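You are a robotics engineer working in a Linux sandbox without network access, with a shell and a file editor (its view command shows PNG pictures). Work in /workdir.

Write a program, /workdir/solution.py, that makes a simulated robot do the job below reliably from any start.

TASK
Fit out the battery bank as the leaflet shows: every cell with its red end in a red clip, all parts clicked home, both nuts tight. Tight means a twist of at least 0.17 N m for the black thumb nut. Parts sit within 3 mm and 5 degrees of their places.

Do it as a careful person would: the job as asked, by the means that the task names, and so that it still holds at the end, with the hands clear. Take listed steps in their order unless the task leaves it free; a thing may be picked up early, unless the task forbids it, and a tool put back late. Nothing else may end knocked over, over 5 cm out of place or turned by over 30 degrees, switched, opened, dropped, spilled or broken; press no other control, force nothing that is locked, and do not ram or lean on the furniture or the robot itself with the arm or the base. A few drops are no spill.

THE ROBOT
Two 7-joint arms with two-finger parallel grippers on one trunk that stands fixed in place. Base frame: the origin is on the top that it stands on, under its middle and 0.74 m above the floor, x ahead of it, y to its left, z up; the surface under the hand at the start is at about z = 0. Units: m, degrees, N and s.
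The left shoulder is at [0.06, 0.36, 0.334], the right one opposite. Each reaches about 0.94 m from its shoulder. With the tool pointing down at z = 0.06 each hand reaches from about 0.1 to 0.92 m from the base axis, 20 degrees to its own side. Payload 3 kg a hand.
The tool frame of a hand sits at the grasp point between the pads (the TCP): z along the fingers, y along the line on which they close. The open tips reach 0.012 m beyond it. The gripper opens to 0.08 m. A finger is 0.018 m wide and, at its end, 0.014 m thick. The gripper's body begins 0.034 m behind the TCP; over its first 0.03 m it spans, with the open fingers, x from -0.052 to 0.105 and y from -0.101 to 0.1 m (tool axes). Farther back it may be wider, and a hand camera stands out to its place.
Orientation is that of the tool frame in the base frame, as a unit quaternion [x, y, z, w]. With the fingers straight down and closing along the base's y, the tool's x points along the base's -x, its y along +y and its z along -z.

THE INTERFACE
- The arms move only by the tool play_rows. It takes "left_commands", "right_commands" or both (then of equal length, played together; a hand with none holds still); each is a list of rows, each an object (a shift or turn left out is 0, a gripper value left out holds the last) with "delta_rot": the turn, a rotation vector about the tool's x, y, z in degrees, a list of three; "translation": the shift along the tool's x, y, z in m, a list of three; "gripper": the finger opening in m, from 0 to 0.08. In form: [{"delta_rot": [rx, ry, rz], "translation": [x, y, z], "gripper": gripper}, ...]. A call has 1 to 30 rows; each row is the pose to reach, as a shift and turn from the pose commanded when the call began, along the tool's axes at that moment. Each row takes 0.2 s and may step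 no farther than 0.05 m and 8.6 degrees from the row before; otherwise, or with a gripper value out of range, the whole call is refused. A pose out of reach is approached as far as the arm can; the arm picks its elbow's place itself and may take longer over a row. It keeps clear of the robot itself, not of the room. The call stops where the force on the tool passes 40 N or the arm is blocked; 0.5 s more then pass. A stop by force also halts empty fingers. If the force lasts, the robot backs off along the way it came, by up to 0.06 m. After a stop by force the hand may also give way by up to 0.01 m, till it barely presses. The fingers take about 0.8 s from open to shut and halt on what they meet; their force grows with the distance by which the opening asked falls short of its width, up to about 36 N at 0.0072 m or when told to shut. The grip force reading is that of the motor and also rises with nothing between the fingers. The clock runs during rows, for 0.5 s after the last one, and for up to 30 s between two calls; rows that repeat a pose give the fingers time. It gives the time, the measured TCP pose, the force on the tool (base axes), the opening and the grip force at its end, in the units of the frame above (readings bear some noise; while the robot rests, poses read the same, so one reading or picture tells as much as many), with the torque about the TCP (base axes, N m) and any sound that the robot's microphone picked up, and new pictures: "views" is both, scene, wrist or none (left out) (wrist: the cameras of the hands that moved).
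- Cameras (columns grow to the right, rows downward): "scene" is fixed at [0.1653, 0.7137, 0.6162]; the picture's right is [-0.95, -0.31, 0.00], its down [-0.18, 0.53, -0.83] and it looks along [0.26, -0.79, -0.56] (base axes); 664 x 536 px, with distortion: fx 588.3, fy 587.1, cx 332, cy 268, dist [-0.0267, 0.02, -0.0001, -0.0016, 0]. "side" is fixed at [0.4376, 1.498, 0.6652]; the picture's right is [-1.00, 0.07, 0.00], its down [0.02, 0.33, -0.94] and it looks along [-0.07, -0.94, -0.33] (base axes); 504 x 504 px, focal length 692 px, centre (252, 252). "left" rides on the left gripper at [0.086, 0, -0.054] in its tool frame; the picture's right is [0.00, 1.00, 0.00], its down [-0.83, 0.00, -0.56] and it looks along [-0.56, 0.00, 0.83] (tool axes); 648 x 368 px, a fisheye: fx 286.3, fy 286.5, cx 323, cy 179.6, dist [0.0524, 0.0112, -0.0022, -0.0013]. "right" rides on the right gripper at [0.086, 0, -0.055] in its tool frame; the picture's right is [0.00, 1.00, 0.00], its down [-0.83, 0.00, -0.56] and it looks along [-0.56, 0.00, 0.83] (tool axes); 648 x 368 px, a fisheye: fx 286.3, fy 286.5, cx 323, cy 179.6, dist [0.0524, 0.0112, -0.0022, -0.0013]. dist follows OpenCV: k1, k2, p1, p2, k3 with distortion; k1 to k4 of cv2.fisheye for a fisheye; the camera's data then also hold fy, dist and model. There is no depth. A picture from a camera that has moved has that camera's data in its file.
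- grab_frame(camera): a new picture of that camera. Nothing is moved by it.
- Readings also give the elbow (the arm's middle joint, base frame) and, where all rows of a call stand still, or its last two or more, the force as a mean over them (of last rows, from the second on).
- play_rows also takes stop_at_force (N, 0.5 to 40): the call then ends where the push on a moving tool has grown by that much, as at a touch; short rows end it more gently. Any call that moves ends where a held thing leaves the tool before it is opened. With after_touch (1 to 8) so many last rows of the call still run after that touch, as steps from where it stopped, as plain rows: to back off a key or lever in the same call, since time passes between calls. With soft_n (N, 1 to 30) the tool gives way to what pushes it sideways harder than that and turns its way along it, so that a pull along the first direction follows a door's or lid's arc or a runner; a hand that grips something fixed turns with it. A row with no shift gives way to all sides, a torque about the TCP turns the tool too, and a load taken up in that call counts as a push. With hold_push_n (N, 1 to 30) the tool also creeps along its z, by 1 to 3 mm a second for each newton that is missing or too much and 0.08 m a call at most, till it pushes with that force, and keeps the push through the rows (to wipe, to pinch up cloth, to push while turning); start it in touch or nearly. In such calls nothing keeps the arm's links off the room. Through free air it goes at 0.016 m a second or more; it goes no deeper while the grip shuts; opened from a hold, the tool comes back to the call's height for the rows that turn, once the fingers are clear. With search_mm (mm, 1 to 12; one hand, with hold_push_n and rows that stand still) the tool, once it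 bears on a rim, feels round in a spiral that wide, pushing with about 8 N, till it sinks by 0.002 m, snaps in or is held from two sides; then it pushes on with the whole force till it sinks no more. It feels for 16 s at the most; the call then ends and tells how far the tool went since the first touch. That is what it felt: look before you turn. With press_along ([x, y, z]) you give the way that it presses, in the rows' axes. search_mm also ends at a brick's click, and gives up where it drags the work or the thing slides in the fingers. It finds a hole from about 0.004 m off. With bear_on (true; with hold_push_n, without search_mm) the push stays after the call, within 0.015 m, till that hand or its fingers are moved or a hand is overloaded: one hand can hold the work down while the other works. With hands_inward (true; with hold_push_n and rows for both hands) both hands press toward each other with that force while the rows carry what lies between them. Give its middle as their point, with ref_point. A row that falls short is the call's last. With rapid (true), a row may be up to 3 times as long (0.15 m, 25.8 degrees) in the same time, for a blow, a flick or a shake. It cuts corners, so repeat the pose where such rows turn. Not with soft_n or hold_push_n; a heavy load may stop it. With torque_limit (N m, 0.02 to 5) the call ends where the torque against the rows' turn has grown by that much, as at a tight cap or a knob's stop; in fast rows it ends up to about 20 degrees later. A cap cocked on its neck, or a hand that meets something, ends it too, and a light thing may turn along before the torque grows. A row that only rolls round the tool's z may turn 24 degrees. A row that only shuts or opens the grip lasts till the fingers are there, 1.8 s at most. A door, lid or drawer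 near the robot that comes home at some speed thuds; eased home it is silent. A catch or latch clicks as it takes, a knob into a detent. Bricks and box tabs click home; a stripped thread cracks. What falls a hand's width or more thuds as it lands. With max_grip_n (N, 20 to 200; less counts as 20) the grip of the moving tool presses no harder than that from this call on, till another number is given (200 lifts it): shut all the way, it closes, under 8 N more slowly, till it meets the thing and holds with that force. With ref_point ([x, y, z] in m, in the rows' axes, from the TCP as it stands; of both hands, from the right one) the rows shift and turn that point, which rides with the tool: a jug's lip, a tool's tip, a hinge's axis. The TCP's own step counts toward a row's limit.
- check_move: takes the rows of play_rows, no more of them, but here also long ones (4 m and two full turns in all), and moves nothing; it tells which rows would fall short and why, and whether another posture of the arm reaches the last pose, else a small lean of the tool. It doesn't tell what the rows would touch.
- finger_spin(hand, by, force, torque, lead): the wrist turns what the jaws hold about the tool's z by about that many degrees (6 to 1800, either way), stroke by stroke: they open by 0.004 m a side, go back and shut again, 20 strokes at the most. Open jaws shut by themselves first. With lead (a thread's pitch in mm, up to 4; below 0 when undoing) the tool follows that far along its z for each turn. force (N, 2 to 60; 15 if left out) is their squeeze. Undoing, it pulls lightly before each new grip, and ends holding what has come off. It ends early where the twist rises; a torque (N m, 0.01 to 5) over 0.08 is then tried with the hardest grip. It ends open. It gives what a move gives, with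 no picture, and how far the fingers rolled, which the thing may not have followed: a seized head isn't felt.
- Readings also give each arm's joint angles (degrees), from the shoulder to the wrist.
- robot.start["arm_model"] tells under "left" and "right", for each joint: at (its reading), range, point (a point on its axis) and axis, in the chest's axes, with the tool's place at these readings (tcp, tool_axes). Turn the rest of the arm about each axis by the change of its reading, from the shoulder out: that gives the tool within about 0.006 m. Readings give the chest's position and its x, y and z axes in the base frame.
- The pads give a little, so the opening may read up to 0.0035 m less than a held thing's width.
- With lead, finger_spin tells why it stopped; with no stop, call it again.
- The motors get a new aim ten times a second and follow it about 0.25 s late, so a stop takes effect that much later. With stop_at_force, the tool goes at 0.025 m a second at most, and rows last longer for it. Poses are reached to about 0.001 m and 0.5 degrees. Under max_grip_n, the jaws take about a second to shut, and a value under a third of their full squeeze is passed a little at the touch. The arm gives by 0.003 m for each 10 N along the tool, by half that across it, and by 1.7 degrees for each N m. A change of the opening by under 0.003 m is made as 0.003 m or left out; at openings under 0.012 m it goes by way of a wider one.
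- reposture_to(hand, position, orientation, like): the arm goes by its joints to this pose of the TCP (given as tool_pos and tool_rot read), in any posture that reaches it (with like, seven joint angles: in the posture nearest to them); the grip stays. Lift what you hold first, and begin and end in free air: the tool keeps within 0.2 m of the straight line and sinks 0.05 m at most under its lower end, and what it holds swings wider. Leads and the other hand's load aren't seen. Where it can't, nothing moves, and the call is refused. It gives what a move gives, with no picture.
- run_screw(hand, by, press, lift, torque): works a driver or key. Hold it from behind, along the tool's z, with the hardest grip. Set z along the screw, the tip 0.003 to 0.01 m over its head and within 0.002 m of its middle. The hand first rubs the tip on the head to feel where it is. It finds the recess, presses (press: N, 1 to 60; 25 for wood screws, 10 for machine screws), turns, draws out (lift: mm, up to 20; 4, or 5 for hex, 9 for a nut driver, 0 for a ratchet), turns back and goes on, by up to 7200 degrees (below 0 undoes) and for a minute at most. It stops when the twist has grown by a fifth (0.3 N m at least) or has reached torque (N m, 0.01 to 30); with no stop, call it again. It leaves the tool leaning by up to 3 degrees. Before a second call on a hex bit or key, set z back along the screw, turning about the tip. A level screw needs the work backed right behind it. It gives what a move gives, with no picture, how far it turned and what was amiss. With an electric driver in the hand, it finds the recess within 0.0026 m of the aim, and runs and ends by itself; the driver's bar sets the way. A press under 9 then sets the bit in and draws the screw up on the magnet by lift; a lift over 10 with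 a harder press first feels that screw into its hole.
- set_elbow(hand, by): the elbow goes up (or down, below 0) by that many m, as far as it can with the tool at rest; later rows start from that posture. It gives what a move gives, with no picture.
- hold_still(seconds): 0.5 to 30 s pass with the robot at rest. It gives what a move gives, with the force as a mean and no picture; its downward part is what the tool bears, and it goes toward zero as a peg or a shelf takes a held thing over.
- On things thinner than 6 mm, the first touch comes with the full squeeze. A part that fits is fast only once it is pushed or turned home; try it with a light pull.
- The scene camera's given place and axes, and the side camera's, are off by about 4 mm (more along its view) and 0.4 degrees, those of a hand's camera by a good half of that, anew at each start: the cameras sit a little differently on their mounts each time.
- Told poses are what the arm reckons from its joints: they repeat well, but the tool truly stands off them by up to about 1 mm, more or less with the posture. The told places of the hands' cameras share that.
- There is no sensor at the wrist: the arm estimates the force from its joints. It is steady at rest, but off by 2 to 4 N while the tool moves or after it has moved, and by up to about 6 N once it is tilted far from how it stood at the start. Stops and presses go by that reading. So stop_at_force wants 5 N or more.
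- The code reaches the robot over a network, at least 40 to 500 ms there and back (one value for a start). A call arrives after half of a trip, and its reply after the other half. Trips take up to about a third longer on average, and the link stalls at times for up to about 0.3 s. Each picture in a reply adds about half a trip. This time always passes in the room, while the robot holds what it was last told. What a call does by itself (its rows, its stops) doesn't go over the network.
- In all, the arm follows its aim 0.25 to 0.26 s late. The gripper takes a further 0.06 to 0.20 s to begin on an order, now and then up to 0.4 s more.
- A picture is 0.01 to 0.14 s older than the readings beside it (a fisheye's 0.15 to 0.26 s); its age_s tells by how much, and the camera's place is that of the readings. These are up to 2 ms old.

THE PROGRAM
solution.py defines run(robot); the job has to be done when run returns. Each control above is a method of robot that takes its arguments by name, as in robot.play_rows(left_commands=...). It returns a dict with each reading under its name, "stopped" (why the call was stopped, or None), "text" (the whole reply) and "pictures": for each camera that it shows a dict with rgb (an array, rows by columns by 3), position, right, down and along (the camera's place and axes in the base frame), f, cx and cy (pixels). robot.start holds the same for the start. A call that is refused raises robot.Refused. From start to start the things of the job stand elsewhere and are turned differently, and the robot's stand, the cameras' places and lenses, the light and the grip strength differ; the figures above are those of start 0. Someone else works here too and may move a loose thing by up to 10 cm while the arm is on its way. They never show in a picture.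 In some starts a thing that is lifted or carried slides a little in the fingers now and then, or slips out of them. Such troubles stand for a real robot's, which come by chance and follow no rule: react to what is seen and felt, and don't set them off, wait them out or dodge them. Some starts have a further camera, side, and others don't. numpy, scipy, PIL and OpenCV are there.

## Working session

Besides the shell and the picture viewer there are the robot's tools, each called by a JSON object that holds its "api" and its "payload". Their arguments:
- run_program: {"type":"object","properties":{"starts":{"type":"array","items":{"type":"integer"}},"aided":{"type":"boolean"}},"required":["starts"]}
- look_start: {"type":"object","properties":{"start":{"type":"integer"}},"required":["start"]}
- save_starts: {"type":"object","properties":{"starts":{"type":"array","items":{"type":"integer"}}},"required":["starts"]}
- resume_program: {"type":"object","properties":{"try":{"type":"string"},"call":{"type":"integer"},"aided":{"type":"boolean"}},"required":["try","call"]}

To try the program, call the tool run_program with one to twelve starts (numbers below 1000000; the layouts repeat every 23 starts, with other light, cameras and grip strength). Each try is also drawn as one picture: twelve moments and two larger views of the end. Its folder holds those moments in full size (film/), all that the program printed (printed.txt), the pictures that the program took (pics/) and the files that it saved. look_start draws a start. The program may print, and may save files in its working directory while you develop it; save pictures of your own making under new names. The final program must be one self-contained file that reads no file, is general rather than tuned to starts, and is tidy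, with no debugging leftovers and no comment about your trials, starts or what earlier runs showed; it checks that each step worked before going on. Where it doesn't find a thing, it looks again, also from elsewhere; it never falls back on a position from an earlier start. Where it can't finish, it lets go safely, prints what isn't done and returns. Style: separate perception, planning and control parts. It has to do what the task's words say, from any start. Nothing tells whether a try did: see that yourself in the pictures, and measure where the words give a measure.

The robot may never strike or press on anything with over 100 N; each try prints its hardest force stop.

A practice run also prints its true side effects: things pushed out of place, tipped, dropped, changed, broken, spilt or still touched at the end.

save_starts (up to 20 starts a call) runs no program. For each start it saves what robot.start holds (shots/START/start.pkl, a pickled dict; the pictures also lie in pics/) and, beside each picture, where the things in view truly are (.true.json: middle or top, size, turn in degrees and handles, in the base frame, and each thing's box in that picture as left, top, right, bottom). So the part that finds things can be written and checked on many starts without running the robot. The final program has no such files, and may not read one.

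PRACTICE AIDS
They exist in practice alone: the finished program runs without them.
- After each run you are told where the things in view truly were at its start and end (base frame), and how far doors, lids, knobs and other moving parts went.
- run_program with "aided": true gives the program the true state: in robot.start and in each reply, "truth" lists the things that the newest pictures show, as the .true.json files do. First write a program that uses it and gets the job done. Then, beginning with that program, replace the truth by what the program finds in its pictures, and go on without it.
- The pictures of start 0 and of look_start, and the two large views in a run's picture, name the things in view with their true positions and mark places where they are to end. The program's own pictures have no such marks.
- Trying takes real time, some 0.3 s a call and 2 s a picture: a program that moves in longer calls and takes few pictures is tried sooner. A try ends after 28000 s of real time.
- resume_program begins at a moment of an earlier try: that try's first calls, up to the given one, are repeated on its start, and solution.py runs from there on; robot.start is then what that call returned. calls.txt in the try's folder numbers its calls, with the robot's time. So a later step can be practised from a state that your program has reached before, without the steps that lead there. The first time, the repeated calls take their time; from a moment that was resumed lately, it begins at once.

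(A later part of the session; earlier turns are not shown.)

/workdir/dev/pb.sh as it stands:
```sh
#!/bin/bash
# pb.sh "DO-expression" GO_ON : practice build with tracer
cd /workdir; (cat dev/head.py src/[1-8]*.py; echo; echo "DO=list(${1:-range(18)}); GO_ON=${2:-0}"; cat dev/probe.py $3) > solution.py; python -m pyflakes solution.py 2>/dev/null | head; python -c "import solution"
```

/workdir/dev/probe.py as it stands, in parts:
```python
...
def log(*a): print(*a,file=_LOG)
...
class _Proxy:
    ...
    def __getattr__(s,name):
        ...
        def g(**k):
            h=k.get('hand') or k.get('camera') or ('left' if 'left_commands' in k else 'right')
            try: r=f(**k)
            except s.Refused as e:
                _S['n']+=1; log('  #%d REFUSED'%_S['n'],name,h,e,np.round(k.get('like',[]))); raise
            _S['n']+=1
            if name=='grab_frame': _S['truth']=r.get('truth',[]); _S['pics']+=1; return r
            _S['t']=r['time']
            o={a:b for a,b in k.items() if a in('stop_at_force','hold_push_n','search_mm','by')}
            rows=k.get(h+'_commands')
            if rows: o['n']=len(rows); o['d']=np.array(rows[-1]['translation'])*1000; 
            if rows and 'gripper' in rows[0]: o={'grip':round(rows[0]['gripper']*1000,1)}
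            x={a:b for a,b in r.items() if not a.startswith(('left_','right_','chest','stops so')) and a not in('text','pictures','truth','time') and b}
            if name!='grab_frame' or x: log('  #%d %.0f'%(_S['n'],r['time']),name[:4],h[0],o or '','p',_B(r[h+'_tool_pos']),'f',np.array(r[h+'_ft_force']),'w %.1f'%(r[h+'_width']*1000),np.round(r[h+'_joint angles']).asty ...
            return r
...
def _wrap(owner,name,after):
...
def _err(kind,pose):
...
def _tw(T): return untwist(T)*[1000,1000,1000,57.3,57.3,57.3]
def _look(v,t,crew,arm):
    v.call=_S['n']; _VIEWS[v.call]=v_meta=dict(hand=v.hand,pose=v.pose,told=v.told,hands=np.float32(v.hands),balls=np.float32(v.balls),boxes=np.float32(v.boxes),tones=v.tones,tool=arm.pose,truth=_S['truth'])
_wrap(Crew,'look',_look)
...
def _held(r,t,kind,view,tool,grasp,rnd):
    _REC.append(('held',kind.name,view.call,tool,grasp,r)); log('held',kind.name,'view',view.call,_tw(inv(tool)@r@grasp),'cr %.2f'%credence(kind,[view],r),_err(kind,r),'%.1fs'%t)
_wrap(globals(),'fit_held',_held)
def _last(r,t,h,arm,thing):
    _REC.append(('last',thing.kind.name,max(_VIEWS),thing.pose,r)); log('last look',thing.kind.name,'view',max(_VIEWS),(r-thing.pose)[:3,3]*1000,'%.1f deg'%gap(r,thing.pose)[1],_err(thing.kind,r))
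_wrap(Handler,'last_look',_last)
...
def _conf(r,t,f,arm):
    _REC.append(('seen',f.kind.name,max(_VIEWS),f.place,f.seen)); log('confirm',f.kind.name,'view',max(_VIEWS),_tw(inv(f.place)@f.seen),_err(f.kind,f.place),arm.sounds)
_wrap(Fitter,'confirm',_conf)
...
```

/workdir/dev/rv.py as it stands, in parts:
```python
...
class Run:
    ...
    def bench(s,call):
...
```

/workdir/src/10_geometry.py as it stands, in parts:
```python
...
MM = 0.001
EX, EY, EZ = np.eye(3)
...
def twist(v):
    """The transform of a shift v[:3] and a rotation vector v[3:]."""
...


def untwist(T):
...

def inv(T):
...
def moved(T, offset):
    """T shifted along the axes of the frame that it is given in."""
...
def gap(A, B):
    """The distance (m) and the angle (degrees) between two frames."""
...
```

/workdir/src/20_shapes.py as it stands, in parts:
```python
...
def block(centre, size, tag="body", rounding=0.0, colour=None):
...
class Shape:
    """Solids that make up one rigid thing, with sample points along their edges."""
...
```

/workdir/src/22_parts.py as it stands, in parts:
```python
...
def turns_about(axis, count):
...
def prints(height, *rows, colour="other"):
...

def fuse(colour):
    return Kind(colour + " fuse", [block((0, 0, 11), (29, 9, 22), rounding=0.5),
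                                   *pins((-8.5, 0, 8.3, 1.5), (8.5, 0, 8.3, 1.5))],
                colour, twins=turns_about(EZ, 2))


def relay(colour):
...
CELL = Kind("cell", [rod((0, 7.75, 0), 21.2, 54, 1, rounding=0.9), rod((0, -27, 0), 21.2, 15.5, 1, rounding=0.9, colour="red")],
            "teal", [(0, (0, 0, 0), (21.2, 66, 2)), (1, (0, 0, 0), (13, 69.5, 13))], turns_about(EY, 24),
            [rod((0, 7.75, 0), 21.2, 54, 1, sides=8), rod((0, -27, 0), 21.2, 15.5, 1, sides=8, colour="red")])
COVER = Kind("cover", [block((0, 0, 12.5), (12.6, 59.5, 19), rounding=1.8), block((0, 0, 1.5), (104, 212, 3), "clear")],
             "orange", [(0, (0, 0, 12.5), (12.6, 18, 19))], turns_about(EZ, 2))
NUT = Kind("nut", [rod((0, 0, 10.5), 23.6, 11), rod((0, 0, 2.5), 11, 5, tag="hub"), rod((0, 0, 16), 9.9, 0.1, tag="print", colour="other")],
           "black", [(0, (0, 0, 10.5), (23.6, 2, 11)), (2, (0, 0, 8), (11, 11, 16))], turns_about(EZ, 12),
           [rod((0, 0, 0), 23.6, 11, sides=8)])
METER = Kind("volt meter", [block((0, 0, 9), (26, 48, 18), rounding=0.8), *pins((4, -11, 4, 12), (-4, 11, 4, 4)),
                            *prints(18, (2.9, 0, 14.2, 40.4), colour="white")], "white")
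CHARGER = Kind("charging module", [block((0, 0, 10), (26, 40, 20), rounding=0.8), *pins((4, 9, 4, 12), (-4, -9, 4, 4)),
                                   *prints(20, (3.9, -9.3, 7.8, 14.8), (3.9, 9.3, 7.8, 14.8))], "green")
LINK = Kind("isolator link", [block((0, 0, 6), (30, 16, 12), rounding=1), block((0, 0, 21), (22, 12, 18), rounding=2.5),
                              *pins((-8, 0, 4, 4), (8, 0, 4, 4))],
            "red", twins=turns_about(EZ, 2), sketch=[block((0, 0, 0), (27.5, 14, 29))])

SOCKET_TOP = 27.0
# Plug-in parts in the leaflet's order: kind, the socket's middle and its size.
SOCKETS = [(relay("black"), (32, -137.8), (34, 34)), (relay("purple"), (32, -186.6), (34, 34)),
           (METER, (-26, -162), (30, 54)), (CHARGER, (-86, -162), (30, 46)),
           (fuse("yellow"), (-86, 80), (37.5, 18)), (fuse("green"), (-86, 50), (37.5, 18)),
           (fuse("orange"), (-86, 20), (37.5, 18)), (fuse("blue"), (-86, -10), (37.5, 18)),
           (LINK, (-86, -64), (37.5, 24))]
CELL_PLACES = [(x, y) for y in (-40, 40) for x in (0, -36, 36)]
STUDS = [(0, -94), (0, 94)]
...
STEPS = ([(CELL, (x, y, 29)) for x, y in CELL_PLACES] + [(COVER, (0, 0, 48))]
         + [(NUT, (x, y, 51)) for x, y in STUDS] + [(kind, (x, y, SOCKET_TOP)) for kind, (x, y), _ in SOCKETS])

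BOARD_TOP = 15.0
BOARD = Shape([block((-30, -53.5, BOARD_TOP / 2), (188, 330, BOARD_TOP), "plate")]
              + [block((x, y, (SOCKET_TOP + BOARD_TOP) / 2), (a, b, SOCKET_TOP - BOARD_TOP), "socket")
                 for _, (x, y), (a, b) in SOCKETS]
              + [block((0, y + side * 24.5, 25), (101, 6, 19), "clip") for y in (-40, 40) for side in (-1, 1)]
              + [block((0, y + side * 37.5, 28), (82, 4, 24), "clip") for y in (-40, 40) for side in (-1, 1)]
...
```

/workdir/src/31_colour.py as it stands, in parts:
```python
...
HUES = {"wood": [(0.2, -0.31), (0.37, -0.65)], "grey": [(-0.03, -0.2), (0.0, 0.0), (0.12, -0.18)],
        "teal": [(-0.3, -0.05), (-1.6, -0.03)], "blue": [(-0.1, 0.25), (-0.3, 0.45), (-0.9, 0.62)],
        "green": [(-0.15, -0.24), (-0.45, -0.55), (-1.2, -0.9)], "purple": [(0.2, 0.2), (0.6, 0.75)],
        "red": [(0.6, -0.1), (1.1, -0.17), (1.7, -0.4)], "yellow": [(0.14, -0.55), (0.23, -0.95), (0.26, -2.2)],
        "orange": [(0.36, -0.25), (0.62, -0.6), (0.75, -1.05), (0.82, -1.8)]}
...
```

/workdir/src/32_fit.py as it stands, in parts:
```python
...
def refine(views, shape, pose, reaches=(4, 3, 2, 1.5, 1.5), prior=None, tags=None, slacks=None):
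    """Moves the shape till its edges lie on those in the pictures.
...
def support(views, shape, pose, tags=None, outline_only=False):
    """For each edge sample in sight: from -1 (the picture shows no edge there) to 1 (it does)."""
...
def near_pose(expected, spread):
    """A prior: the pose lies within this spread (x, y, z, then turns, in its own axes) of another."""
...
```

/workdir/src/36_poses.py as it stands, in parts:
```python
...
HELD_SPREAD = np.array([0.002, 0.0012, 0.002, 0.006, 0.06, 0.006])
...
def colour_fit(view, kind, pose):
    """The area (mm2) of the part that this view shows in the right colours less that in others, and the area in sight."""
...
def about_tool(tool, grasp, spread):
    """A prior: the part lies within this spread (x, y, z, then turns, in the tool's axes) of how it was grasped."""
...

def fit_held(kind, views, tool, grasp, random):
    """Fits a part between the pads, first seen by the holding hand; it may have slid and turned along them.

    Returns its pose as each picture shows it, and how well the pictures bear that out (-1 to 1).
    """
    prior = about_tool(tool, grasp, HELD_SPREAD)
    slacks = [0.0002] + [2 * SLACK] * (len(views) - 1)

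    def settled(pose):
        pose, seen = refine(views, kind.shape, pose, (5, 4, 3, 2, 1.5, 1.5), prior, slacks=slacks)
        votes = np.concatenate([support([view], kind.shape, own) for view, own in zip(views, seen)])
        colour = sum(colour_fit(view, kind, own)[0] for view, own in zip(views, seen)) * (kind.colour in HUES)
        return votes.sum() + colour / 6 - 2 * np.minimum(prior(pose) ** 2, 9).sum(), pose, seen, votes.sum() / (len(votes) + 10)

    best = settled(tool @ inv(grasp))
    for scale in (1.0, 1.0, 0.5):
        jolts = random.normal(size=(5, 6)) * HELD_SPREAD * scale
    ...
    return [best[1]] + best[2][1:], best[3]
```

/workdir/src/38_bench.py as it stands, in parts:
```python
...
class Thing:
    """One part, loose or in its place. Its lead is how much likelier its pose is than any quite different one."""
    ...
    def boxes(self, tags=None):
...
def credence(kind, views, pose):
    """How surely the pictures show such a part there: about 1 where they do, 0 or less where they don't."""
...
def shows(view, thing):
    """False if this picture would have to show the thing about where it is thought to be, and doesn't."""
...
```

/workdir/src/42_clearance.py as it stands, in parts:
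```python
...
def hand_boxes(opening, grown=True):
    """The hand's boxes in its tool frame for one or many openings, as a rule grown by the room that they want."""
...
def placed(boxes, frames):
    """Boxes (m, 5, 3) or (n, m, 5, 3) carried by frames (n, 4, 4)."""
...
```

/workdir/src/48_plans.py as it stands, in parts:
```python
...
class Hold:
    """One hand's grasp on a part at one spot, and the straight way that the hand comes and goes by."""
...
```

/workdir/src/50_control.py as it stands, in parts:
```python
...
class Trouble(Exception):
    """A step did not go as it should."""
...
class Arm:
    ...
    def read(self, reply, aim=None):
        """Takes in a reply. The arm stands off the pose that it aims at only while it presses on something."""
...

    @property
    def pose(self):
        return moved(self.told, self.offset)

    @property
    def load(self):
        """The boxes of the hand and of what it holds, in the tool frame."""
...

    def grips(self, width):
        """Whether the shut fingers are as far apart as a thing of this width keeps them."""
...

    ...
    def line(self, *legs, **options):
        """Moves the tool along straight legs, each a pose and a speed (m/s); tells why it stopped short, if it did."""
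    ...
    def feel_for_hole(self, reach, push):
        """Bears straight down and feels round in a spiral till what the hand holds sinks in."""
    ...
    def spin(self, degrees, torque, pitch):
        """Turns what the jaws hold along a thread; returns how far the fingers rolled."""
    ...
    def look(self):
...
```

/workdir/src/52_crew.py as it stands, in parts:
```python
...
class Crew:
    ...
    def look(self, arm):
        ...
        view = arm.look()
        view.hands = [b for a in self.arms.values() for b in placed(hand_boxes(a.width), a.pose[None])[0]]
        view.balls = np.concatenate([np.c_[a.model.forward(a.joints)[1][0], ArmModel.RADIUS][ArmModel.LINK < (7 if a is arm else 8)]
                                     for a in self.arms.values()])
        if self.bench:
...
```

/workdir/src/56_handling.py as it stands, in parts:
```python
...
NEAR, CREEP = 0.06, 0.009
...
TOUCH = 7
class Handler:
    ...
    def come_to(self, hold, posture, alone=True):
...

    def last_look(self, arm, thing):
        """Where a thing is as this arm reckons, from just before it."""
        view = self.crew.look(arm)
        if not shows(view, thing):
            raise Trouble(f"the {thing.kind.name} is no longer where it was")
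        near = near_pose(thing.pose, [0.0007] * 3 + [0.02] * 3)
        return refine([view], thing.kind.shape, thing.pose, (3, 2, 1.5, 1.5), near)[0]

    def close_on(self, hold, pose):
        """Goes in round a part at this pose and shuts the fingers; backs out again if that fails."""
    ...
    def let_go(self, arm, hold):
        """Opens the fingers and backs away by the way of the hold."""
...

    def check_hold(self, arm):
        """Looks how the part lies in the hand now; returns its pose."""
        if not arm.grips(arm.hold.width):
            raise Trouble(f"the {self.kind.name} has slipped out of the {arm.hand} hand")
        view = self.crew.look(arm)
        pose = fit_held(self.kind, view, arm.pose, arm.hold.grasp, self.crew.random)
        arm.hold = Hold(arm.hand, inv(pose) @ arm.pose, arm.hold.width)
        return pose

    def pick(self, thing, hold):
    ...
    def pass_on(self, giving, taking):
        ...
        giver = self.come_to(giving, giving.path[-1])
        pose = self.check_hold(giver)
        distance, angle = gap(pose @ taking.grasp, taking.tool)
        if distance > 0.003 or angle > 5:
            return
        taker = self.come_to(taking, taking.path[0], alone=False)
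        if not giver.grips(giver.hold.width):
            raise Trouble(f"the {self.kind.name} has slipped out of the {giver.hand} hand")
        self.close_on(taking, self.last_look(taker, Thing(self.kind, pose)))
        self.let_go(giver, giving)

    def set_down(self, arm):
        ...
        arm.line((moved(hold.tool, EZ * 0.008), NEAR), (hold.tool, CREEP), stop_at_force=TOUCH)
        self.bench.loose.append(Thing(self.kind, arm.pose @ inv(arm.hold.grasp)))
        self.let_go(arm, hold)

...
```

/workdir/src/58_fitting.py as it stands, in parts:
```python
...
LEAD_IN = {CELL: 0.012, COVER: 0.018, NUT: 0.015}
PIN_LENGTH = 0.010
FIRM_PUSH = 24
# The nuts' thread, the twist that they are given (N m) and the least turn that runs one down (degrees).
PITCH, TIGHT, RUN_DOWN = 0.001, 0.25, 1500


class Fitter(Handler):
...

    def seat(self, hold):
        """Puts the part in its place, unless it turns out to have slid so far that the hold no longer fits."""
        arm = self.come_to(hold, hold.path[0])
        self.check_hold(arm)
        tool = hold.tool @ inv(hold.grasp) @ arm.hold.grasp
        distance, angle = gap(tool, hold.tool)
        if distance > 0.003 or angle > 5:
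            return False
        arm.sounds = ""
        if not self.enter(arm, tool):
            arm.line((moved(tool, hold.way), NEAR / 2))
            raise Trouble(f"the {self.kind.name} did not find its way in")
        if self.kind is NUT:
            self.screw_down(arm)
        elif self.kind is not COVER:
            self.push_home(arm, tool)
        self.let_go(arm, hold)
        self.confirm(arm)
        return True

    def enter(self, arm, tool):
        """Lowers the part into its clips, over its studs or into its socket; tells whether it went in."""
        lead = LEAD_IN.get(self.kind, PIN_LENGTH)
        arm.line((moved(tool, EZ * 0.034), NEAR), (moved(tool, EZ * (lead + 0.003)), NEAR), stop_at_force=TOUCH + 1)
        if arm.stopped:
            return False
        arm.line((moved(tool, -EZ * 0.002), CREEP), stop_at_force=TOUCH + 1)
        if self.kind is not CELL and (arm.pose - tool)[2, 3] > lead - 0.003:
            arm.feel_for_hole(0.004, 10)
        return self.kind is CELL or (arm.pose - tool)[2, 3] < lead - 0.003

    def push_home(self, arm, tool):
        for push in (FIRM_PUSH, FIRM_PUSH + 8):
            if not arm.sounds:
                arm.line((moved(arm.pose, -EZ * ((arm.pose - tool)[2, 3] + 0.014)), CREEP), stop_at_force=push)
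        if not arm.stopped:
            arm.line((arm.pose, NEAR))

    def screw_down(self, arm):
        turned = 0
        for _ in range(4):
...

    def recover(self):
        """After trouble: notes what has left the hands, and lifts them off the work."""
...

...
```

```bash
cd /workdir; python - <<'EOF'
import re
def sub(path, old, new):
    s=open(path).read(); assert s.count(old)==1,(path,old[:40],s.count(old)); open(path,'w').write(s.replace(old,new))
p='src/22_parts.py'
sub(p,'''SOCKET_TOP = 27.0
# Plug-in parts in the leaflet's order: kind, the socket's middle and its size.
SOCKETS = [(relay("black"), (32, -137.8), (34, 34)), (relay("purple"), (32, -186.6), (34, 34)),
           (METER, (-26, -162), (30, 54)), (CHARGER, (-86, -162), (30, 46)),
           (fuse("yellow"), (-86, 80), (37.5, 18)), (fuse("green"), (-86, 50), (37.5, 18)),
           (fuse("orange"), (-86, 20), (37.5, 18)), (fuse("blue"), (-86, -10), (37.5, 18)),
           (LINK, (-86, -64), (37.5, 24))]
''','''SOCKET_TOP = 26.5
FUSE_SOCKET = socket((37.5, 18), (-8.5, 0, 11.5, 5.2), (8.5, 0, 11.5, 5.2))
RELAY_SOCKET = socket((34, 34), (4, -8, 10, 5), (4, 8, 10, 5), (-8, 0, 5, 10))
# Plug-in parts in the leaflet's order, each with its socket's middle and shape.
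SOCKETS = {relay("black"): ((32, -137.8), RELAY_SOCKET), relay("purple"): ((32, -186.6), RELAY_SOCKET),
           METER: ((-26, -162), socket((30, 54), (4, -11, 7.5, 16), (-4, 11, 7.7, 7.7))),
           CHARGER: ((-86, -162), socket((30, 46), (4, 9, 7.5, 15.5), (-4, -9, 7.5, 7.5))),
           fuse("yellow"): ((-86, 80), FUSE_SOCKET), fuse("green"): ((-86, 50), FUSE_SOCKET),
           fuse("orange"): ((-86, 20), FUSE_SOCKET), fuse("blue"): ((-86, -10), FUSE_SOCKET),
           LINK: ((-86, -64), socket((37.5, 24), (-8, 0, 7.5, 7.5), (8, 0, 7.5, 7.5)))}
''')
sub(p,"for kind, (x, y), _ in SOCKETS])","for kind, ((x, y), _) in SOCKETS.items()])")
sub(p,'''              + [block((x, y, (SOCKET_TOP + BOARD_TOP) / 2), (a, b, SOCKET_TOP - BOARD_TOP), "socket")
                 for _, (x, y), (a, b) in SOCKETS]
''','''              + [block((x, y, SOCKET_TOP - 6), shape.solids[0].size / MM, "socket") for (x, y), shape in SOCKETS.values()]
''')
sub(p,'''def fuse(colour):''','''def socket(size, *holes):
    return Shape([block((0, 0, -6), (*size, 12), "socket"), *prints(0, *holes)], spacing=1)


def fuse(colour):''')
sub(p,'''"orange", [(0, (0, 0, 12.5), (12.6, 18, 19))], turns_about(EZ, 2))''','''"orange", [(0, (0, 0, 12.5), (12.6, 18, 19)), (1, (0, 0, 12.5), (12.6, 59.5, 19))], turns_about(EZ, 2))''')
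p='src/36_poses.py'
s=open(p).read(); i=s.index('def fit_held')
s=s[:i]+'''def agreement(view, shape, pose):
    """How well a picture bears out a shape's edges at this pose, from -1 to 1."""
    votes = support([view], shape, pose)
    return votes.sum() / (len(votes) + 10)


def fit_held(kind, view, tool, grasp, random):
    """The pose of a part that may have slid and turned between the pads, and the picture's agreement with it."""
    prior = about_tool(tool, grasp, HELD_SPREAD)

    def settled(pose):
        pose = refine([view], kind.shape, pose, (5, 4, 3, 2, 1.5, 1.5), prior, slacks=[0.0002])[0]
        colour = colour_fit(view, kind, pose)[0] * (kind.colour in HUES)
        return support([view], kind.shape, pose).sum() + colour / 6 - 2 * np.minimum(prior(pose) ** 2, 9).sum(), pose

    best = settled(tool @ inv(grasp))
    for count, scale in enumerate((1, 1, 0.5, 3, 3, 2, 2, 1, 0.5)):
        if count == 3 and agreement(view, kind.shape, best[1]) > 0.55:
            break
        jolts = random.normal(size=(5, 6)) * HELD_SPREAD * scale
        best = max([best] + [settled(tool @ twist(jolt) @ inv(tool) @ best[1]) for jolt in jolts], key=lambda fit: fit[0])
    return best[1], agreement(view, kind.shape, best[1])


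def fit_shifted(view, shape, pose, spread):
    """The pose of a shape that is turned as thought, but may be shifted by this spread (m, base axes)."""
    def prior(other):
        return np.r_[(other - pose)[:3, 3] / spread, untwist(inv(pose) @ other)[3:] / 0.004]
    return refine([view], shape, pose, (4, 3, 2, 1.5, 1.5), prior, slacks=[1e-5])[0]


def socket_shift(view, shape, place, hiding):
    """How far off its reckoned place a picture shows a socket, past some boxes; nothing if it doesn't show it."""
    view = copy.copy(view)
    view.boxes = np.array(hiding + view.hands)
    seen = fit_shifted(view, shape, place, np.array([0.001, 0.001, 0.0005]))
    return (seen - place)[:3, 3] * [1, 1, 0] * (agreement(view, shape, seen) > 0.15)
'''
open(p,'w').write(s)
p='src/52_crew.py'
sub(p,'''        view.hands = [b for a in self.arms.values() for b in placed(hand_boxes(a.width), a.pose[None])[0]]
''','''        view.hands = [b for a in self.arms.values()
                      for b in placed(hand_boxes(a.hold.width + 0.005 if a.part else a.width, False), a.pose[None])[0]]
''')
p='src/56_handling.py'
sub(p,'''    def last_look(self, arm, thing):
        """Where a thing is as this arm reckons, from just before it."""
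        view = self.crew.look(arm)
        if not shows(view, thing):
            raise Trouble(f"the {thing.kind.name} is no longer where it was")
        near = near_pose(thing.pose, [0.0007] * 3 + [0.02] * 3)
        return refine([view], thing.kind.shape, thing.pose, (3, 2, 1.5, 1.5), near)[0]
''','''    def last_look(self, arm, thing, spread=(0.0015, 0.0015, 0.0006)):
        """Where a thing is as this arm reckons, from just before it."""
        view = self.crew.look(arm)
        if not shows(view, thing):
            raise Trouble(f"the {thing.kind.name} is no longer where it was")
        return fit_shifted(view, thing.kind.shape, thing.pose, np.array(spread))
''')
sub(p,'''    def check_hold(self, arm):
        """Looks how the part lies in the hand now; returns its pose."""
        if not arm.grips(arm.hold.width):
            raise Trouble(f"the {self.kind.name} has slipped out of the {arm.hand} hand")
        view = self.crew.look(arm)
        pose = fit_held(self.kind, view, arm.pose, arm.hold.grasp, self.crew.random)
        arm.hold = Hold(arm.hand, inv(pose) @ arm.pose, arm.hold.width)
        return pose
''','''    def feel_hold(self, arm):
        if not arm.grips(arm.hold.width):
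            raise Trouble(f"the {self.kind.name} has slipped out of the {arm.hand} hand")

    def check_hold(self, arm):
        """Looks how the part lies in the hand now; returns the picture."""
        self.feel_hold(arm)
        view = self.crew.look(arm)
        pose, _ = fit_held(self.kind, view, arm.pose, arm.hold.grasp, self.crew.random)
        arm.hold = Hold(arm.hand, inv(pose) @ arm.pose, arm.hold.width)
        return view
''')
sub(p,'''        pose = self.check_hold(giver)
''','''        self.check_hold(giver)
        pose = giver.part_pose
''')
sub(p,'''        if not giver.grips(giver.hold.width):
            raise Trouble(f"the {self.kind.name} has slipped out of the {giver.hand} hand")
        self.close_on(taking, self.last_look(taker, Thing(self.kind, pose)))
''','''        self.feel_hold(giver)
        self.close_on(taking, self.last_look(taker, Thing(self.kind, pose), [0.0012] * 3))
''')
sub(p,"Thing(self.kind, arm.pose @ inv(arm.hold.grasp))","Thing(self.kind, arm.part_pose)")
p='src/50_control.py'
sub(p,'''    @property
    def load(self):''','''    @property
    def part_pose(self):
        return self.pose @ inv(self.hold.grasp)

    @property
    def load(self):''')
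p='src/58_fitting.py'
s=open(p).read(); i=s.index('    def seat(self, hold):'); j=s.index('    def recover(self):')
s=s[:i]+'''    def seat(self, hold):
        """Puts the part in its place, unless it turns out to have slid so far that the hold no longer fits."""
        arm = self.come_to(hold, hold.path[0])
        place = hold.tool @ inv(hold.grasp)
        for attempt in range(3):
            view = self.check_hold(arm)
            tool = place @ arm.hold.grasp
            distance, angle = gap(tool, hold.tool)
            if distance > 0.003 or angle > 5:
                return False
            if self.kind in SOCKETS:
                hiding = [b for thing in self.bench.seated + [Thing(self.kind, arm.part_pose)] for b in thing.boxes()]
                tool = moved(tool, socket_shift(view, SOCKETS[self.kind][1], self.place, hiding))
            if self.enter(arm, tool, feel=attempt > 0):
                if self.kind is NUT:
                    self.screw_down(arm, tool)
                self.let_go(arm, hold)
                self.confirm(arm)
                return True
            arm.line((moved(arm.pose, EZ * 0.008), NEAR / 2), (moved(tool, hold.way), NEAR))
        raise Trouble(f"the {self.kind.name} did not find its way in")

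    def enter(self, arm, tool, feel):
        """Lowers the part into its clips, over its studs or into its socket; tells whether it went home."""
        lead = LEAD_IN.get(self.kind, PIN_LENGTH)
        clicks = self.kind not in (COVER, NUT)

        def height():
            return (arm.pose - tool)[2, 3]

        def press(push):
            arm.line((moved(arm.pose, -EZ * (height() + 0.004 + push / STIFFNESS)), CREEP), stop_at_force=push)
            self.feel_hold(arm)

        arm.sounds = ""
        if arm.line((moved(tool, EZ * 0.034), NEAR), (moved(tool, EZ * (lead + 0.003)), NEAR), stop_at_force=TOUCH + 1):
            return False
        if feel and self.kind is not CELL:
            press(TOUCH - 1)
            arm.feel_for_hole(0.003, 12)
            if not arm.stopped:
                return False
        if not clicks:
            press(TOUCH + 1)
            return height() < (0.002 if self.kind is COVER else lead - 0.004)
        press(FIRM_PUSH)
        if not arm.sounds and height() < lead - 0.004:
            press(FIRM_PUSH + 8)
        return "snap" in arm.sounds and height() < 0.003

    def screw_down(self, arm, tool):
        """Runs the nut down its stud and tightens it."""
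        turned = 0
        for _ in range(3):
            turned += arm.spin(1000, TIGHT, PITCH)
            if arm.stopped:
                break

    def confirm(self, arm):
        """Checks by eye that the part is in its place."""
        view = self.crew.look(arm)
        pose = refine([view], self.kind.shape, self.place, (4, 3, 2, 1.5), near_pose(self.place, [0.002] * 3 + [0.05] * 3))[0]
        self.seen = pose, agreement(view, self.kind.shape, pose), shows(view, Thing(self.kind, self.place))
        self.bench.seated.append(Thing(self.kind, self.place))

'''+s[j:]
s=s.replace("FIRM_PUSH = 24\n","FIRM_PUSH = 24\n# How the arm gives (N/m).\nSTIFFNESS = 2800\n")
open(p,'w').write(s)
p='dev/probe.py'
sub(p,"""    _REC.append(('held',kind.name,view.call,tool,grasp,r)); log('held',kind.name,'view',view.call,_tw(inv(tool)@r@grasp),'cr %.2f'%credence(kind,[view],r),_err(kind,r),'%.1fs'%t)""",
"""    r,q=r; _REC.append(('held',kind.name,view.call,tool,grasp,r)); log('held',kind.name,'view',view.call,_tw(inv(tool)@r@grasp),'q %.2f'%q,_err(kind,r),'%.1fs'%t)""")
sub(p,"""def _last(r,t,h,arm,thing):
""","""def _sock(r,t,view,shape,place,hiding): log('socket',r*1000)
_wrap(globals(),'socket_shift',_sock)
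def _last(r,t,h,arm,thing,*a):
""")
sub(p,"""'%.1f deg'%gap(r,thing.pose)[1],""","""'q %.2f'%agreement(_S['view'],thing.kind.shape,r),""")
sub(p,"""    v.call=_S['n']; ""","""    _S['view']=v; v.call=_S['n']; """)
sub(p,"""f.place,f.seen)); log('confirm',f.kind.name,'view',max(_VIEWS),_tw(inv(f.place)@f.seen),""","""f.place,f.seen[0])); log('confirm',f.kind.name,'view',max(_VIEWS),_tw(inv(f.place)@f.seen[0]),'q %.2f %s'%f.seen[1:],""")
sub(p,"""            x={a:b for a,b in r.items() if not a.startswith(('left_','right_','chest','stops so'))""","""            x={a:(b.split('): ')[-1][:70] if a=='stopped' else b) for a,b in r.items() if not a.startswith(('left_','right_','chest','stop' + 's so','stopped in'))""")
EOF
grep -n "SOCKETS\|SOCKET_TOP" src/*.py | grep -v "^src/22"; dev/pb.sh "range(18)" 1; cat dev/f_a.txt dev/f_b.txt
```

```text
src/58_fitting.py:66:            if self.kind in SOCKETS:
src/58_fitting.py:68:                tool = moved(tool, socket_shift(view, SOCKETS[self.kind][1], self.place, hiding))
0 chm:lrl29/0 grf:<535 r29:84>
1 yef:<219 r0:180> grf:<417 r0:36 r0:12 r0:12 XXX>[9] isl:<148 XXX(p50 @[-144 -362])>[6]
2 cec:<468 r0:27 r0:11 r0:11 XXX>[20] pur:rlr0/0 yef:<305 r0:12 r0:12 r0:12 XXX>[13] grf:<348 r0:60> orf:<160 r0:156> blf:rlr15/14 isl:rlr6/14
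3 coc:<454 r0:27> nun:NONE blr:rlr1/0 pur:rlr2/0 vom:rlr2/0 grf:<115 XXX(p30 @[-194  -87])>[7] orf:<614 r15:67> blf:<545 r0:20> isl:rlr18/15
4 cec:lr0/0[6] cec:<372 l30:11>[12] blr:<139 XXX(p342 @[-175 -203])>[15] yef:<132 XXX(p0 @[-150 -112])>[11] blf:<511 r0:76>
5 nun:lrl15/0 pur:rl0/0[8] yef:<453 r0:27> grf:<305 l44:11>[6] blf:lrl15/0
6 coc:<582 l0:12> pur:rl0/14[8] isl:lrl2/0
7 coc:<454 r0:20> nun:rlr15/0 blr:rlr16/0 pur:<136 XXX(p332 @[-159 -170])>[17] grf:<515 r15:92> blf:<560 r0:12 r0:12 r0:12 XXX>[24]
8 nun:<599 XXX(p0 @[ 276 -229])> blr:<170 r14:172> pur:rlr3/0 vom:rlr15/0 grf:<196 r0:116> blf:rlr12/15 isl:rlr7/14[7]
9 nun:rlr15/0 blr:rlr0/0 pur:rlr1/0 yef:rlr14/14 grf:rlr13/14 orf:<133 XXX(p20 @[-180    5])>[9] blf:rlr14/0 isl:<370 r0:100>
10 cec:<390 r0:11 r0:11 r0:11 XXX>[34] blr:rlr4/0 pur:rlr16/0 chm:rlr3/0 yef:rlr17/15 grf:<203 r0:108> orf:rlr17/15 blf:rlr18/15 isl:rlr8/15
11 cec:<649 r15:212>[6] yef:<250 l0:67 l0:116 l0:12 XXX>[38] grf:lrl17/0 orf:lrl15/0 blf:<398 r0:84>
12 blr:lr15/0[5] yef:lrl15/0 grf:rlr11/0 orf:<114 XXX(p32 @[-247 -421])>
13 grf:<402 r0:76 r0:12> orf:<157 XXX(p30 @[-147 -394])>[6] blf:<513 r0:51>
14 blr:rlr15/0 pur:rlr1/0 yef:rlr15/14 grf:rlr15/14 orf:<507 r0:19> blf:rlr33/0 isl:rlr5/0
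15 coc:<597 l0:12> blr:<152 r44:172> yef:<311 l0:36> grf:lrl17/0 orf:<144 l44:20 r0:83>[16] blf:<363 l0:36>
16 pur:<157 l15:188>[12] grf:<199 l0:84> orf:<119 XXX(p30 @[-189 -384])>[10] blf:rlr14/0
17 cec:r0/0[42] cec:r15/14[31] cec:r0/0[32] nun:rlr15/0 blr:rlr0/0 pur:rlr15/0 vom:rlr1/0 yef:<524 r0:12 r0:12 r0:12 XXX>[14] grf:rlr15/15 orf:rlr16/0 blf:<295 r0:36> isl:rlr5/0[5]
18 pur:lr14/0[8] yef:<131 XXX(p32 @[-160 -367])>[15] orf:rlr17/0
19 blr:lr3/15[20] pur:<141 r44:196>[6] yef:lrl16/0 grf:lrl17/0 orf:<473 r0:124> blf:<385 r0:52>
20 coc:<595 l0:12> nun:lrl15/0 grf:lrl30/0 orf:<263 r14:52>
21 blr:rlr3/0 pur:rlr0/0 yef:<125 XXX(p26 @[-195 -102])>[6] grf:<481 r0:51> blf:<280 r0:27> isl:rlr35/14
22 blr:<151 r44:67 r29:123>[7] grf:<123 XXX(p16 @[-287 -188])>[14] blf:rlr11/0 isl:rlr22/0
```

{"api": "run_program", "payload": {"starts": [0,5,14,20], "aided": true}}

```text
start 0: the program ran to its end; ended at 1742 s after 724 calls; force stops 0; side effects: none; picture: runs/019_start0/film.png
truly, at the start (base frame, m): cell cover middle [0.493, 0.03, 0.011], turned -90.0 degrees; yellow fuse middle [0.311, -0.406, 0.005], turned -95.0 degrees; green fuse middle [0.563, -0.164, 0.005], turned 48.0 degrees; orange fuse middle [0.531, -0.245, 0.005], turned -10.0 degrees; blue fuse middle [0.492, -0.172, 0.005], turned 50.0 degrees; black relay middle [0.438, -0.107, 0.014], turned 52.0 degrees; purple relay middle [0.142, 0.051, 0.014], turned -137.0 degrees; volt meter middle [0.286, -0.182, 0.014], turned 178.0 degrees; charging module middle [0.162, -0.257, 0.015], turned -14.0 degrees; isolator link middle [0.601, -0.261, 0.008], turned -162.0 degrees; battery cell middle [0.262, 0.245, 0.018], turned -90.0 degrees; battery cell middle [0.3, 0.245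, 0.018], turned 90.0 degrees; battery cell middle [0.34, 0.245, 0.018], turned -90.0 degrees; battery cell middle [0.378, 0.245, 0.018], turned -90.0 degrees; battery cell middle [0.416, 0.245, 0.018], turned 90.0 degrees; battery cell middle [0.54, 0.168, 0.011], turned -4.0 degrees
truly, at the end (base frame, m): cell cover middle [0.343, 0.052, 0.059], turned -90.0 degrees; yellow fuse middle [0.257, 0.132, 0.032], turned 90.0 degrees; green fuse middle [0.257, 0.102, 0.032], turned 90.0 degrees; orange fuse middle [0.257, 0.072, 0.032], turned -90.0 degrees; blue fuse middle [0.257, 0.042, 0.032], turned 90.0 degrees; black relay middle [0.375, -0.086, 0.034], turned -90.0 degrees; purple relay middle [0.375, -0.135, 0.034], turned -90.0 degrees; volt meter middle [0.317, -0.11, 0.03], turned -90.0 degrees; charging module middle [0.257, -0.11, 0.031], turned -90.0 degrees; isolator link middle [0.511, 0.105, 0.008], turned 171.0 degrees; battery cell middle [0.307, 0.092, 0.029], turned -90.0 degrees; battery cell middle [0.343, 0.092, 0.029], turned -90.0 degrees; battery cell middle [0.379, 0.012, 0.029], turned -90.0 degrees; battery cell middle [0.307, 0.012, 0.029], turned -90.0 degrees; battery cell middle [0.343, 0.012, 0.029], turned -90.0 degrees; battery cell middle [0.379, 0.092, 0.029], turned -90.0 degrees
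cell: the right hand did not come to rest on the cell
cell: the left arm has no way to where it is needed
isolator link: the left hand got no hold of the isolator link
isolator link: the left hand got no hold of the isolator link
isolator link: the left hand got no hold of the isolator link
isolator link: the left hand got no hold of the isolator link
isolator link: the left hand got no hold of the isolator link
isolator link: the left hand got no hold of the isolator link
isolator link: the left hand got no hold of the isolator link
isolator link: the left hand got no hold of the isolator link
the isolator link could not be put in its place
0:102 1:55 2:30 3:69 4:37 5:38 6:42 7:200 8:198 9:76 10:78 11:55 12:105 13:122 14:102 15:72 16:72 17:FAIL | t 1742 pics 165 cpu 213

start 5: the program ran to its end; ended at 1753 s after 846 calls; force stops 0; side effects: none; picture: runs/019_start5/film.png
truly, at the start (base frame, m): cell cover middle [0.507, 0.024, 0.011], turned -87.0 degrees; yellow fuse middle [0.511, -0.281, 0.005], turned -23.0 degrees; green fuse middle [0.108, -0.061, 0.005], turned -20.0 degrees; orange fuse middle [0.521, -0.358, 0.005], turned -93.0 degrees; blue fuse middle [0.17, -0.007, 0.005], turned 9.0 degrees; black relay middle [0.301, -0.427, 0.014], turned -154.0 degrees; purple relay middle [0.45, -0.146, 0.014], turned 74.0 degrees; volt meter middle [0.214, -0.228, 0.014], turned -104.0 degrees; charging module middle [0.598, -0.257, 0.015], turned 47.0 degrees; isolator link middle [0.384, -0.375, 0.008], turned 148.0 degrees; battery cell middle [0.165, 0.154, 0.011], turned -120.0 degrees; battery cell middle [0.3, 0.245, 0.018], turned 90.0 degrees; battery cell middle [0.34, 0.245, 0.018], turned -90.0 degrees; battery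 cell middle [0.378, 0.245, 0.018], turned -90.0 degrees; battery cell middle [0.416, 0.245, 0.018], turned 90.0 degrees; battery cell middle [0.497, 0.164, 0.011], turned 177.0 degrees
truly, at the end (base frame, m): cell cover middle [0.343, 0.052, 0.059], turned -90.0 degrees; yellow fuse middle [0.257, 0.132, 0.032], turned -90.0 degrees; green fuse middle [0.257, 0.102, 0.032], turned -90.0 degrees; orange fuse middle [0.257, 0.072, 0.032], turned -90.0 degrees; blue fuse middle [0.257, 0.042, 0.032], turned 90.0 degrees; black relay middle [0.375, -0.086, 0.034], turned -90.0 degrees; purple relay middle [0.375, -0.135, 0.034], turned -90.0 degrees; volt meter middle [0.317, -0.11, 0.03], turned -90.0 degrees; charging module middle [0.257, -0.109, 0.031], turned -90.0 degrees; isolator link middle [0.125, 0.127, 0.008], turned -28.0 degrees; battery cell middle [0.307, 0.012, 0.028], turned -90.0 degrees; battery cell middle [0.309, 0.394, 0.011], turned 100.0 degrees; battery cell middle [0.379, 0.092, 0.029], turned -90.0 degrees; battery cell middle [0.343, 0.092, 0.029], turned -90.0 degrees; battery cell middle [0.379, 0.012, 0.029], turned -90.0 degrees; battery cell middle [0.343, 0.012, 0.029], turned -90.0 degrees
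cell: the left hand did not come to rest on the cell
cell: the cell is no longer where it was
cell: the cell is no longer where it was
cell: the cell is no longer where it was
cell: the cell is no longer where it was
cell: the cell is no longer where it was
cell: the cell is no longer where it was
cell: the cell is no longer where it was
cell: the cell is no longer where it was
the cell could not be put in its place
cover: the cover did not find its way in
cover: the cover did not find its way in
cover: the cover could not be brought to its place as it was held
nut: the nut is no longer where it was
nut: the nut is no longer where it was
nut: the nut is no longer where it was
nut: the nut is no longer where it was
nut: the nut is no longer where it was
nut: the nut is no longer where it was
nut: the nut is no longer where it was
nut: the nut is no longer where it was
the nut could not be put in its place
black relay: the left hand got no hold of the black relay
black relay: the left hand got no hold of the black relay
isolator link: the left hand got no hold of the isolator link
isolator link: the left hand got no hold of the isolator link
isolator link: the left hand got no hold of the isolator link
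isolator link: the left hand got no hold of the isolator link
isolator link: the left hand got no hold of the isolator link
isolator link: the left hand got no hold of the isolator link
isolator link: the left hand got no hold of the isolator link
isolator link: the left hand got no hold of the isolator link
the isolator link could not be put in its place
0:51 1:27 2:34 3:79 4:FAIL 5:86 6:161 7:FAIL 8:193 9:107 10:63 11:44 12:56 13:101 14:107 15:71 16:104 17:FAIL | t 1753 pics 218 cpu 278

start 14: the program ran to its end; ended at 3397 s after 1601 calls; force stops 2, the hardest at 40 N; side effects: none; picture: runs/019_start14/film.png
truly, at the start (base frame, m): cell cover middle [0.496, -0.448, 0.011], turned -94.0 degrees; yellow fuse middle [0.176, -0.722, 0.005], turned -34.0 degrees; green fuse middle [0.184, -0.796, 0.005], turned 55.0 degrees; orange fuse middle [0.452, -0.677, 0.005], turned 171.0 degrees; blue fuse middle [0.517, -0.683, 0.005], turned -55.0 degrees; black relay middle [0.507, -0.751, 0.014], turned -12.0 degrees; purple relay middle [0.314, -0.905, 0.014], turned -103.0 degrees; volt meter middle [0.056, -0.79, 0.014], turned 82.0 degrees; charging module middle [0.138, -0.644, 0.015], turned -139.0 degrees; isolator link middle [0.533, -0.821, 0.008], turned 40.0 degrees; battery cell middle [0.262, -0.255, 0.018], turned -90.0 degrees; battery cell middle [0.3, -0.255, 0.018], turned 90.0 degrees; battery cell middle [0.34, -0.255, 0.018], turned -90.0 degrees; battery cell middle [0.378, -0.255, 0.018], turned -90.0 degrees; battery cell middle [0.416, -0.255, 0.018], turned 90.0 degrees; battery cell middle [0.535, -0.247, 0.011], turned -115.0 degrees
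truly, at the end (base frame, m): cell cover middle [0.343, -0.448, 0.059], turned 90.0 degrees; yellow fuse middle [0.257, -0.368, 0.032], turned -90.0 degrees; green fuse middle [0.434, 0.309, 0.015], turned 32.0 degrees; orange fuse middle [0.257, -0.428, 0.032], turned 90.0 degrees; blue fuse middle [0.258, -0.458, 0.032], turned -90.0 degrees; black relay middle [0.376, -0.586, 0.035], turned -89.0 degrees; purple relay middle [0.376, -0.635, 0.035], turned -91.0 degrees; volt meter middle [0.317, -0.61, 0.03], turned -90.0 degrees; charging module middle [0.257, -0.61, 0.031], turned -90.0 degrees; isolator link middle [0.393, -0.044, 0.008], turned 77.0 degrees; battery cell middle [0.307, -0.408, 0.03], turned -90.0 degrees; battery cell middle [0.343, -0.488, 0.029], turned -90.0 degrees; battery cell middle [0.307, -0.488, 0.029], turned -90.0 degrees; battery cell middle [0.379, -0.488, 0.029], turned -90.0 degrees; battery cell middle [0.343, -0.408, 0.029], turned -90.0 degrees; battery cell middle [0.379, -0.408, 0.029], turned -90.0 degrees
cell: the right hand did not come to rest on the cell
cell: no hand gets at the cell
cell: the right arm has no way to where it is needed
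cell: the right arm has no way to where it is needed
cell: the right arm has no way to where it is needed
green fuse: the green fuse has slipped out of the left hand
green fuse: no green fuse is to be found
green fuse: no green fuse is to be found
green fuse: no green fuse is to be found
green fuse: no green fuse is to be found
green fuse: no green fuse is to be found
green fuse: no green fuse is to be found
green fuse: no green fuse is to be found
the green fuse could not be put in its place
isolator link: there is no room to put the isolator link down
isolator link: there is no room to put the isolator link down
isolator link: there is no room to put the isolator link down
isolator link: there is no room to put the isolator link down
isolator link: there is no room to put the isolator link down
isolator link: there is no room to put the isolator link down
isolator link: there is no room to put the isolator link down
isolator link: there is no room to put the isolator link down
the isolator link could not be put in its place
0:85 1:48 2:90 3:38 4:224 5:76 6:48 7:219 8:225 9:94 10:103 11:42 12:44 13:67 14:FAIL 15:174 16:99 17:FAIL | t 3397 pics 453 cpu 505

start 20: the program ran to its end; ended at 1614 s after 681 calls; force stops 0; side effects: none; picture: runs/019_start20/film.png
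truly, at the start (base frame, m): cell cover middle [0.502, 0.039, 0.011], turned -86.0 degrees; yellow fuse middle [0.194, 0.048, 0.005], turned 164.0 degrees; green fuse middle [0.165, -0.214, 0.005], turned -135.0 degrees; orange fuse middle [0.328, -0.356, 0.005], turned 12.0 degrees; blue fuse middle [0.174, -0.093, 0.005], turned -147.0 degrees; black relay middle [0.14, -0.011, 0.014], turned -158.0 degrees; purple relay middle [0.553, -0.26, 0.014], turned 40.0 degrees; volt meter middle [0.442, -0.169, 0.013], turned -139.0 degrees; charging module middle [0.529, -0.335, 0.015], turned 13.0 degrees; isolator link middle [0.487, -0.113, 0.008], turned 104.0 degrees; battery cell middle [0.168, 0.226, 0.011], turned 2.0 degrees; battery cell middle [0.3, 0.245, 0.018], turned 90.0 degrees; battery cell middle [0.34, 0.245, 0.018], turned -90.0 degrees; battery cell middle [0.378, 0.245, 0.018], turned -90.0 degrees; battery cell middle [0.416, 0.245, 0.019], turned 90.0 degrees; battery cell middle [0.574, 0.23, 0.011], turned 90.0 degrees
truly, at the end (base frame, m): cell cover middle [0.343, 0.051, 0.059], turned -90.0 degrees; yellow fuse middle [0.257, 0.132, 0.032], turned -90.0 degrees; green fuse middle [0.257, 0.102, 0.032], turned -90.0 degrees; orange fuse middle [0.257, 0.072, 0.032], turned 90.0 degrees; blue fuse middle [0.257, 0.042, 0.032], turned -90.0 degrees; black relay middle [0.375, -0.086, 0.034], turned -90.0 degrees; purple relay middle [0.375, -0.135, 0.034], turned -90.0 degrees; volt meter middle [0.317, -0.11, 0.03], turned -90.0 degrees; charging module middle [0.257, -0.11, 0.031], turned -90.0 degrees; isolator link middle [0.257, -0.012, 0.036], turned 90.0 degrees; battery cell middle [0.343, 0.012, 0.029], turned -90.0 degrees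; battery cell middle [0.307, 0.012, 0.029], turned -90.0 degrees; battery cell middle [0.379, 0.012, 0.028], turned -90.0 degrees; battery cell middle [0.343, 0.092, 0.029], turned -90.0 degrees; battery cell middle [0.307, 0.092, 0.029], turned -90.0 degrees; battery cell middle [0.379, 0.092, 0.028], turned -90.0 degrees
cell: the left arm has no way to where it is needed
yellow fuse: the left hand got no hold of the yellow fuse
isolator link: the left hand did not come to rest on the isolator link
0:79 1:104 2:28 3:56 4:34 5:61 6:46 7:187 8:242 9:66 10:61 11:62 12:47 13:105 14:124 15:106 16:68 17:82 | t 1614 pics 160 cpu 230
```

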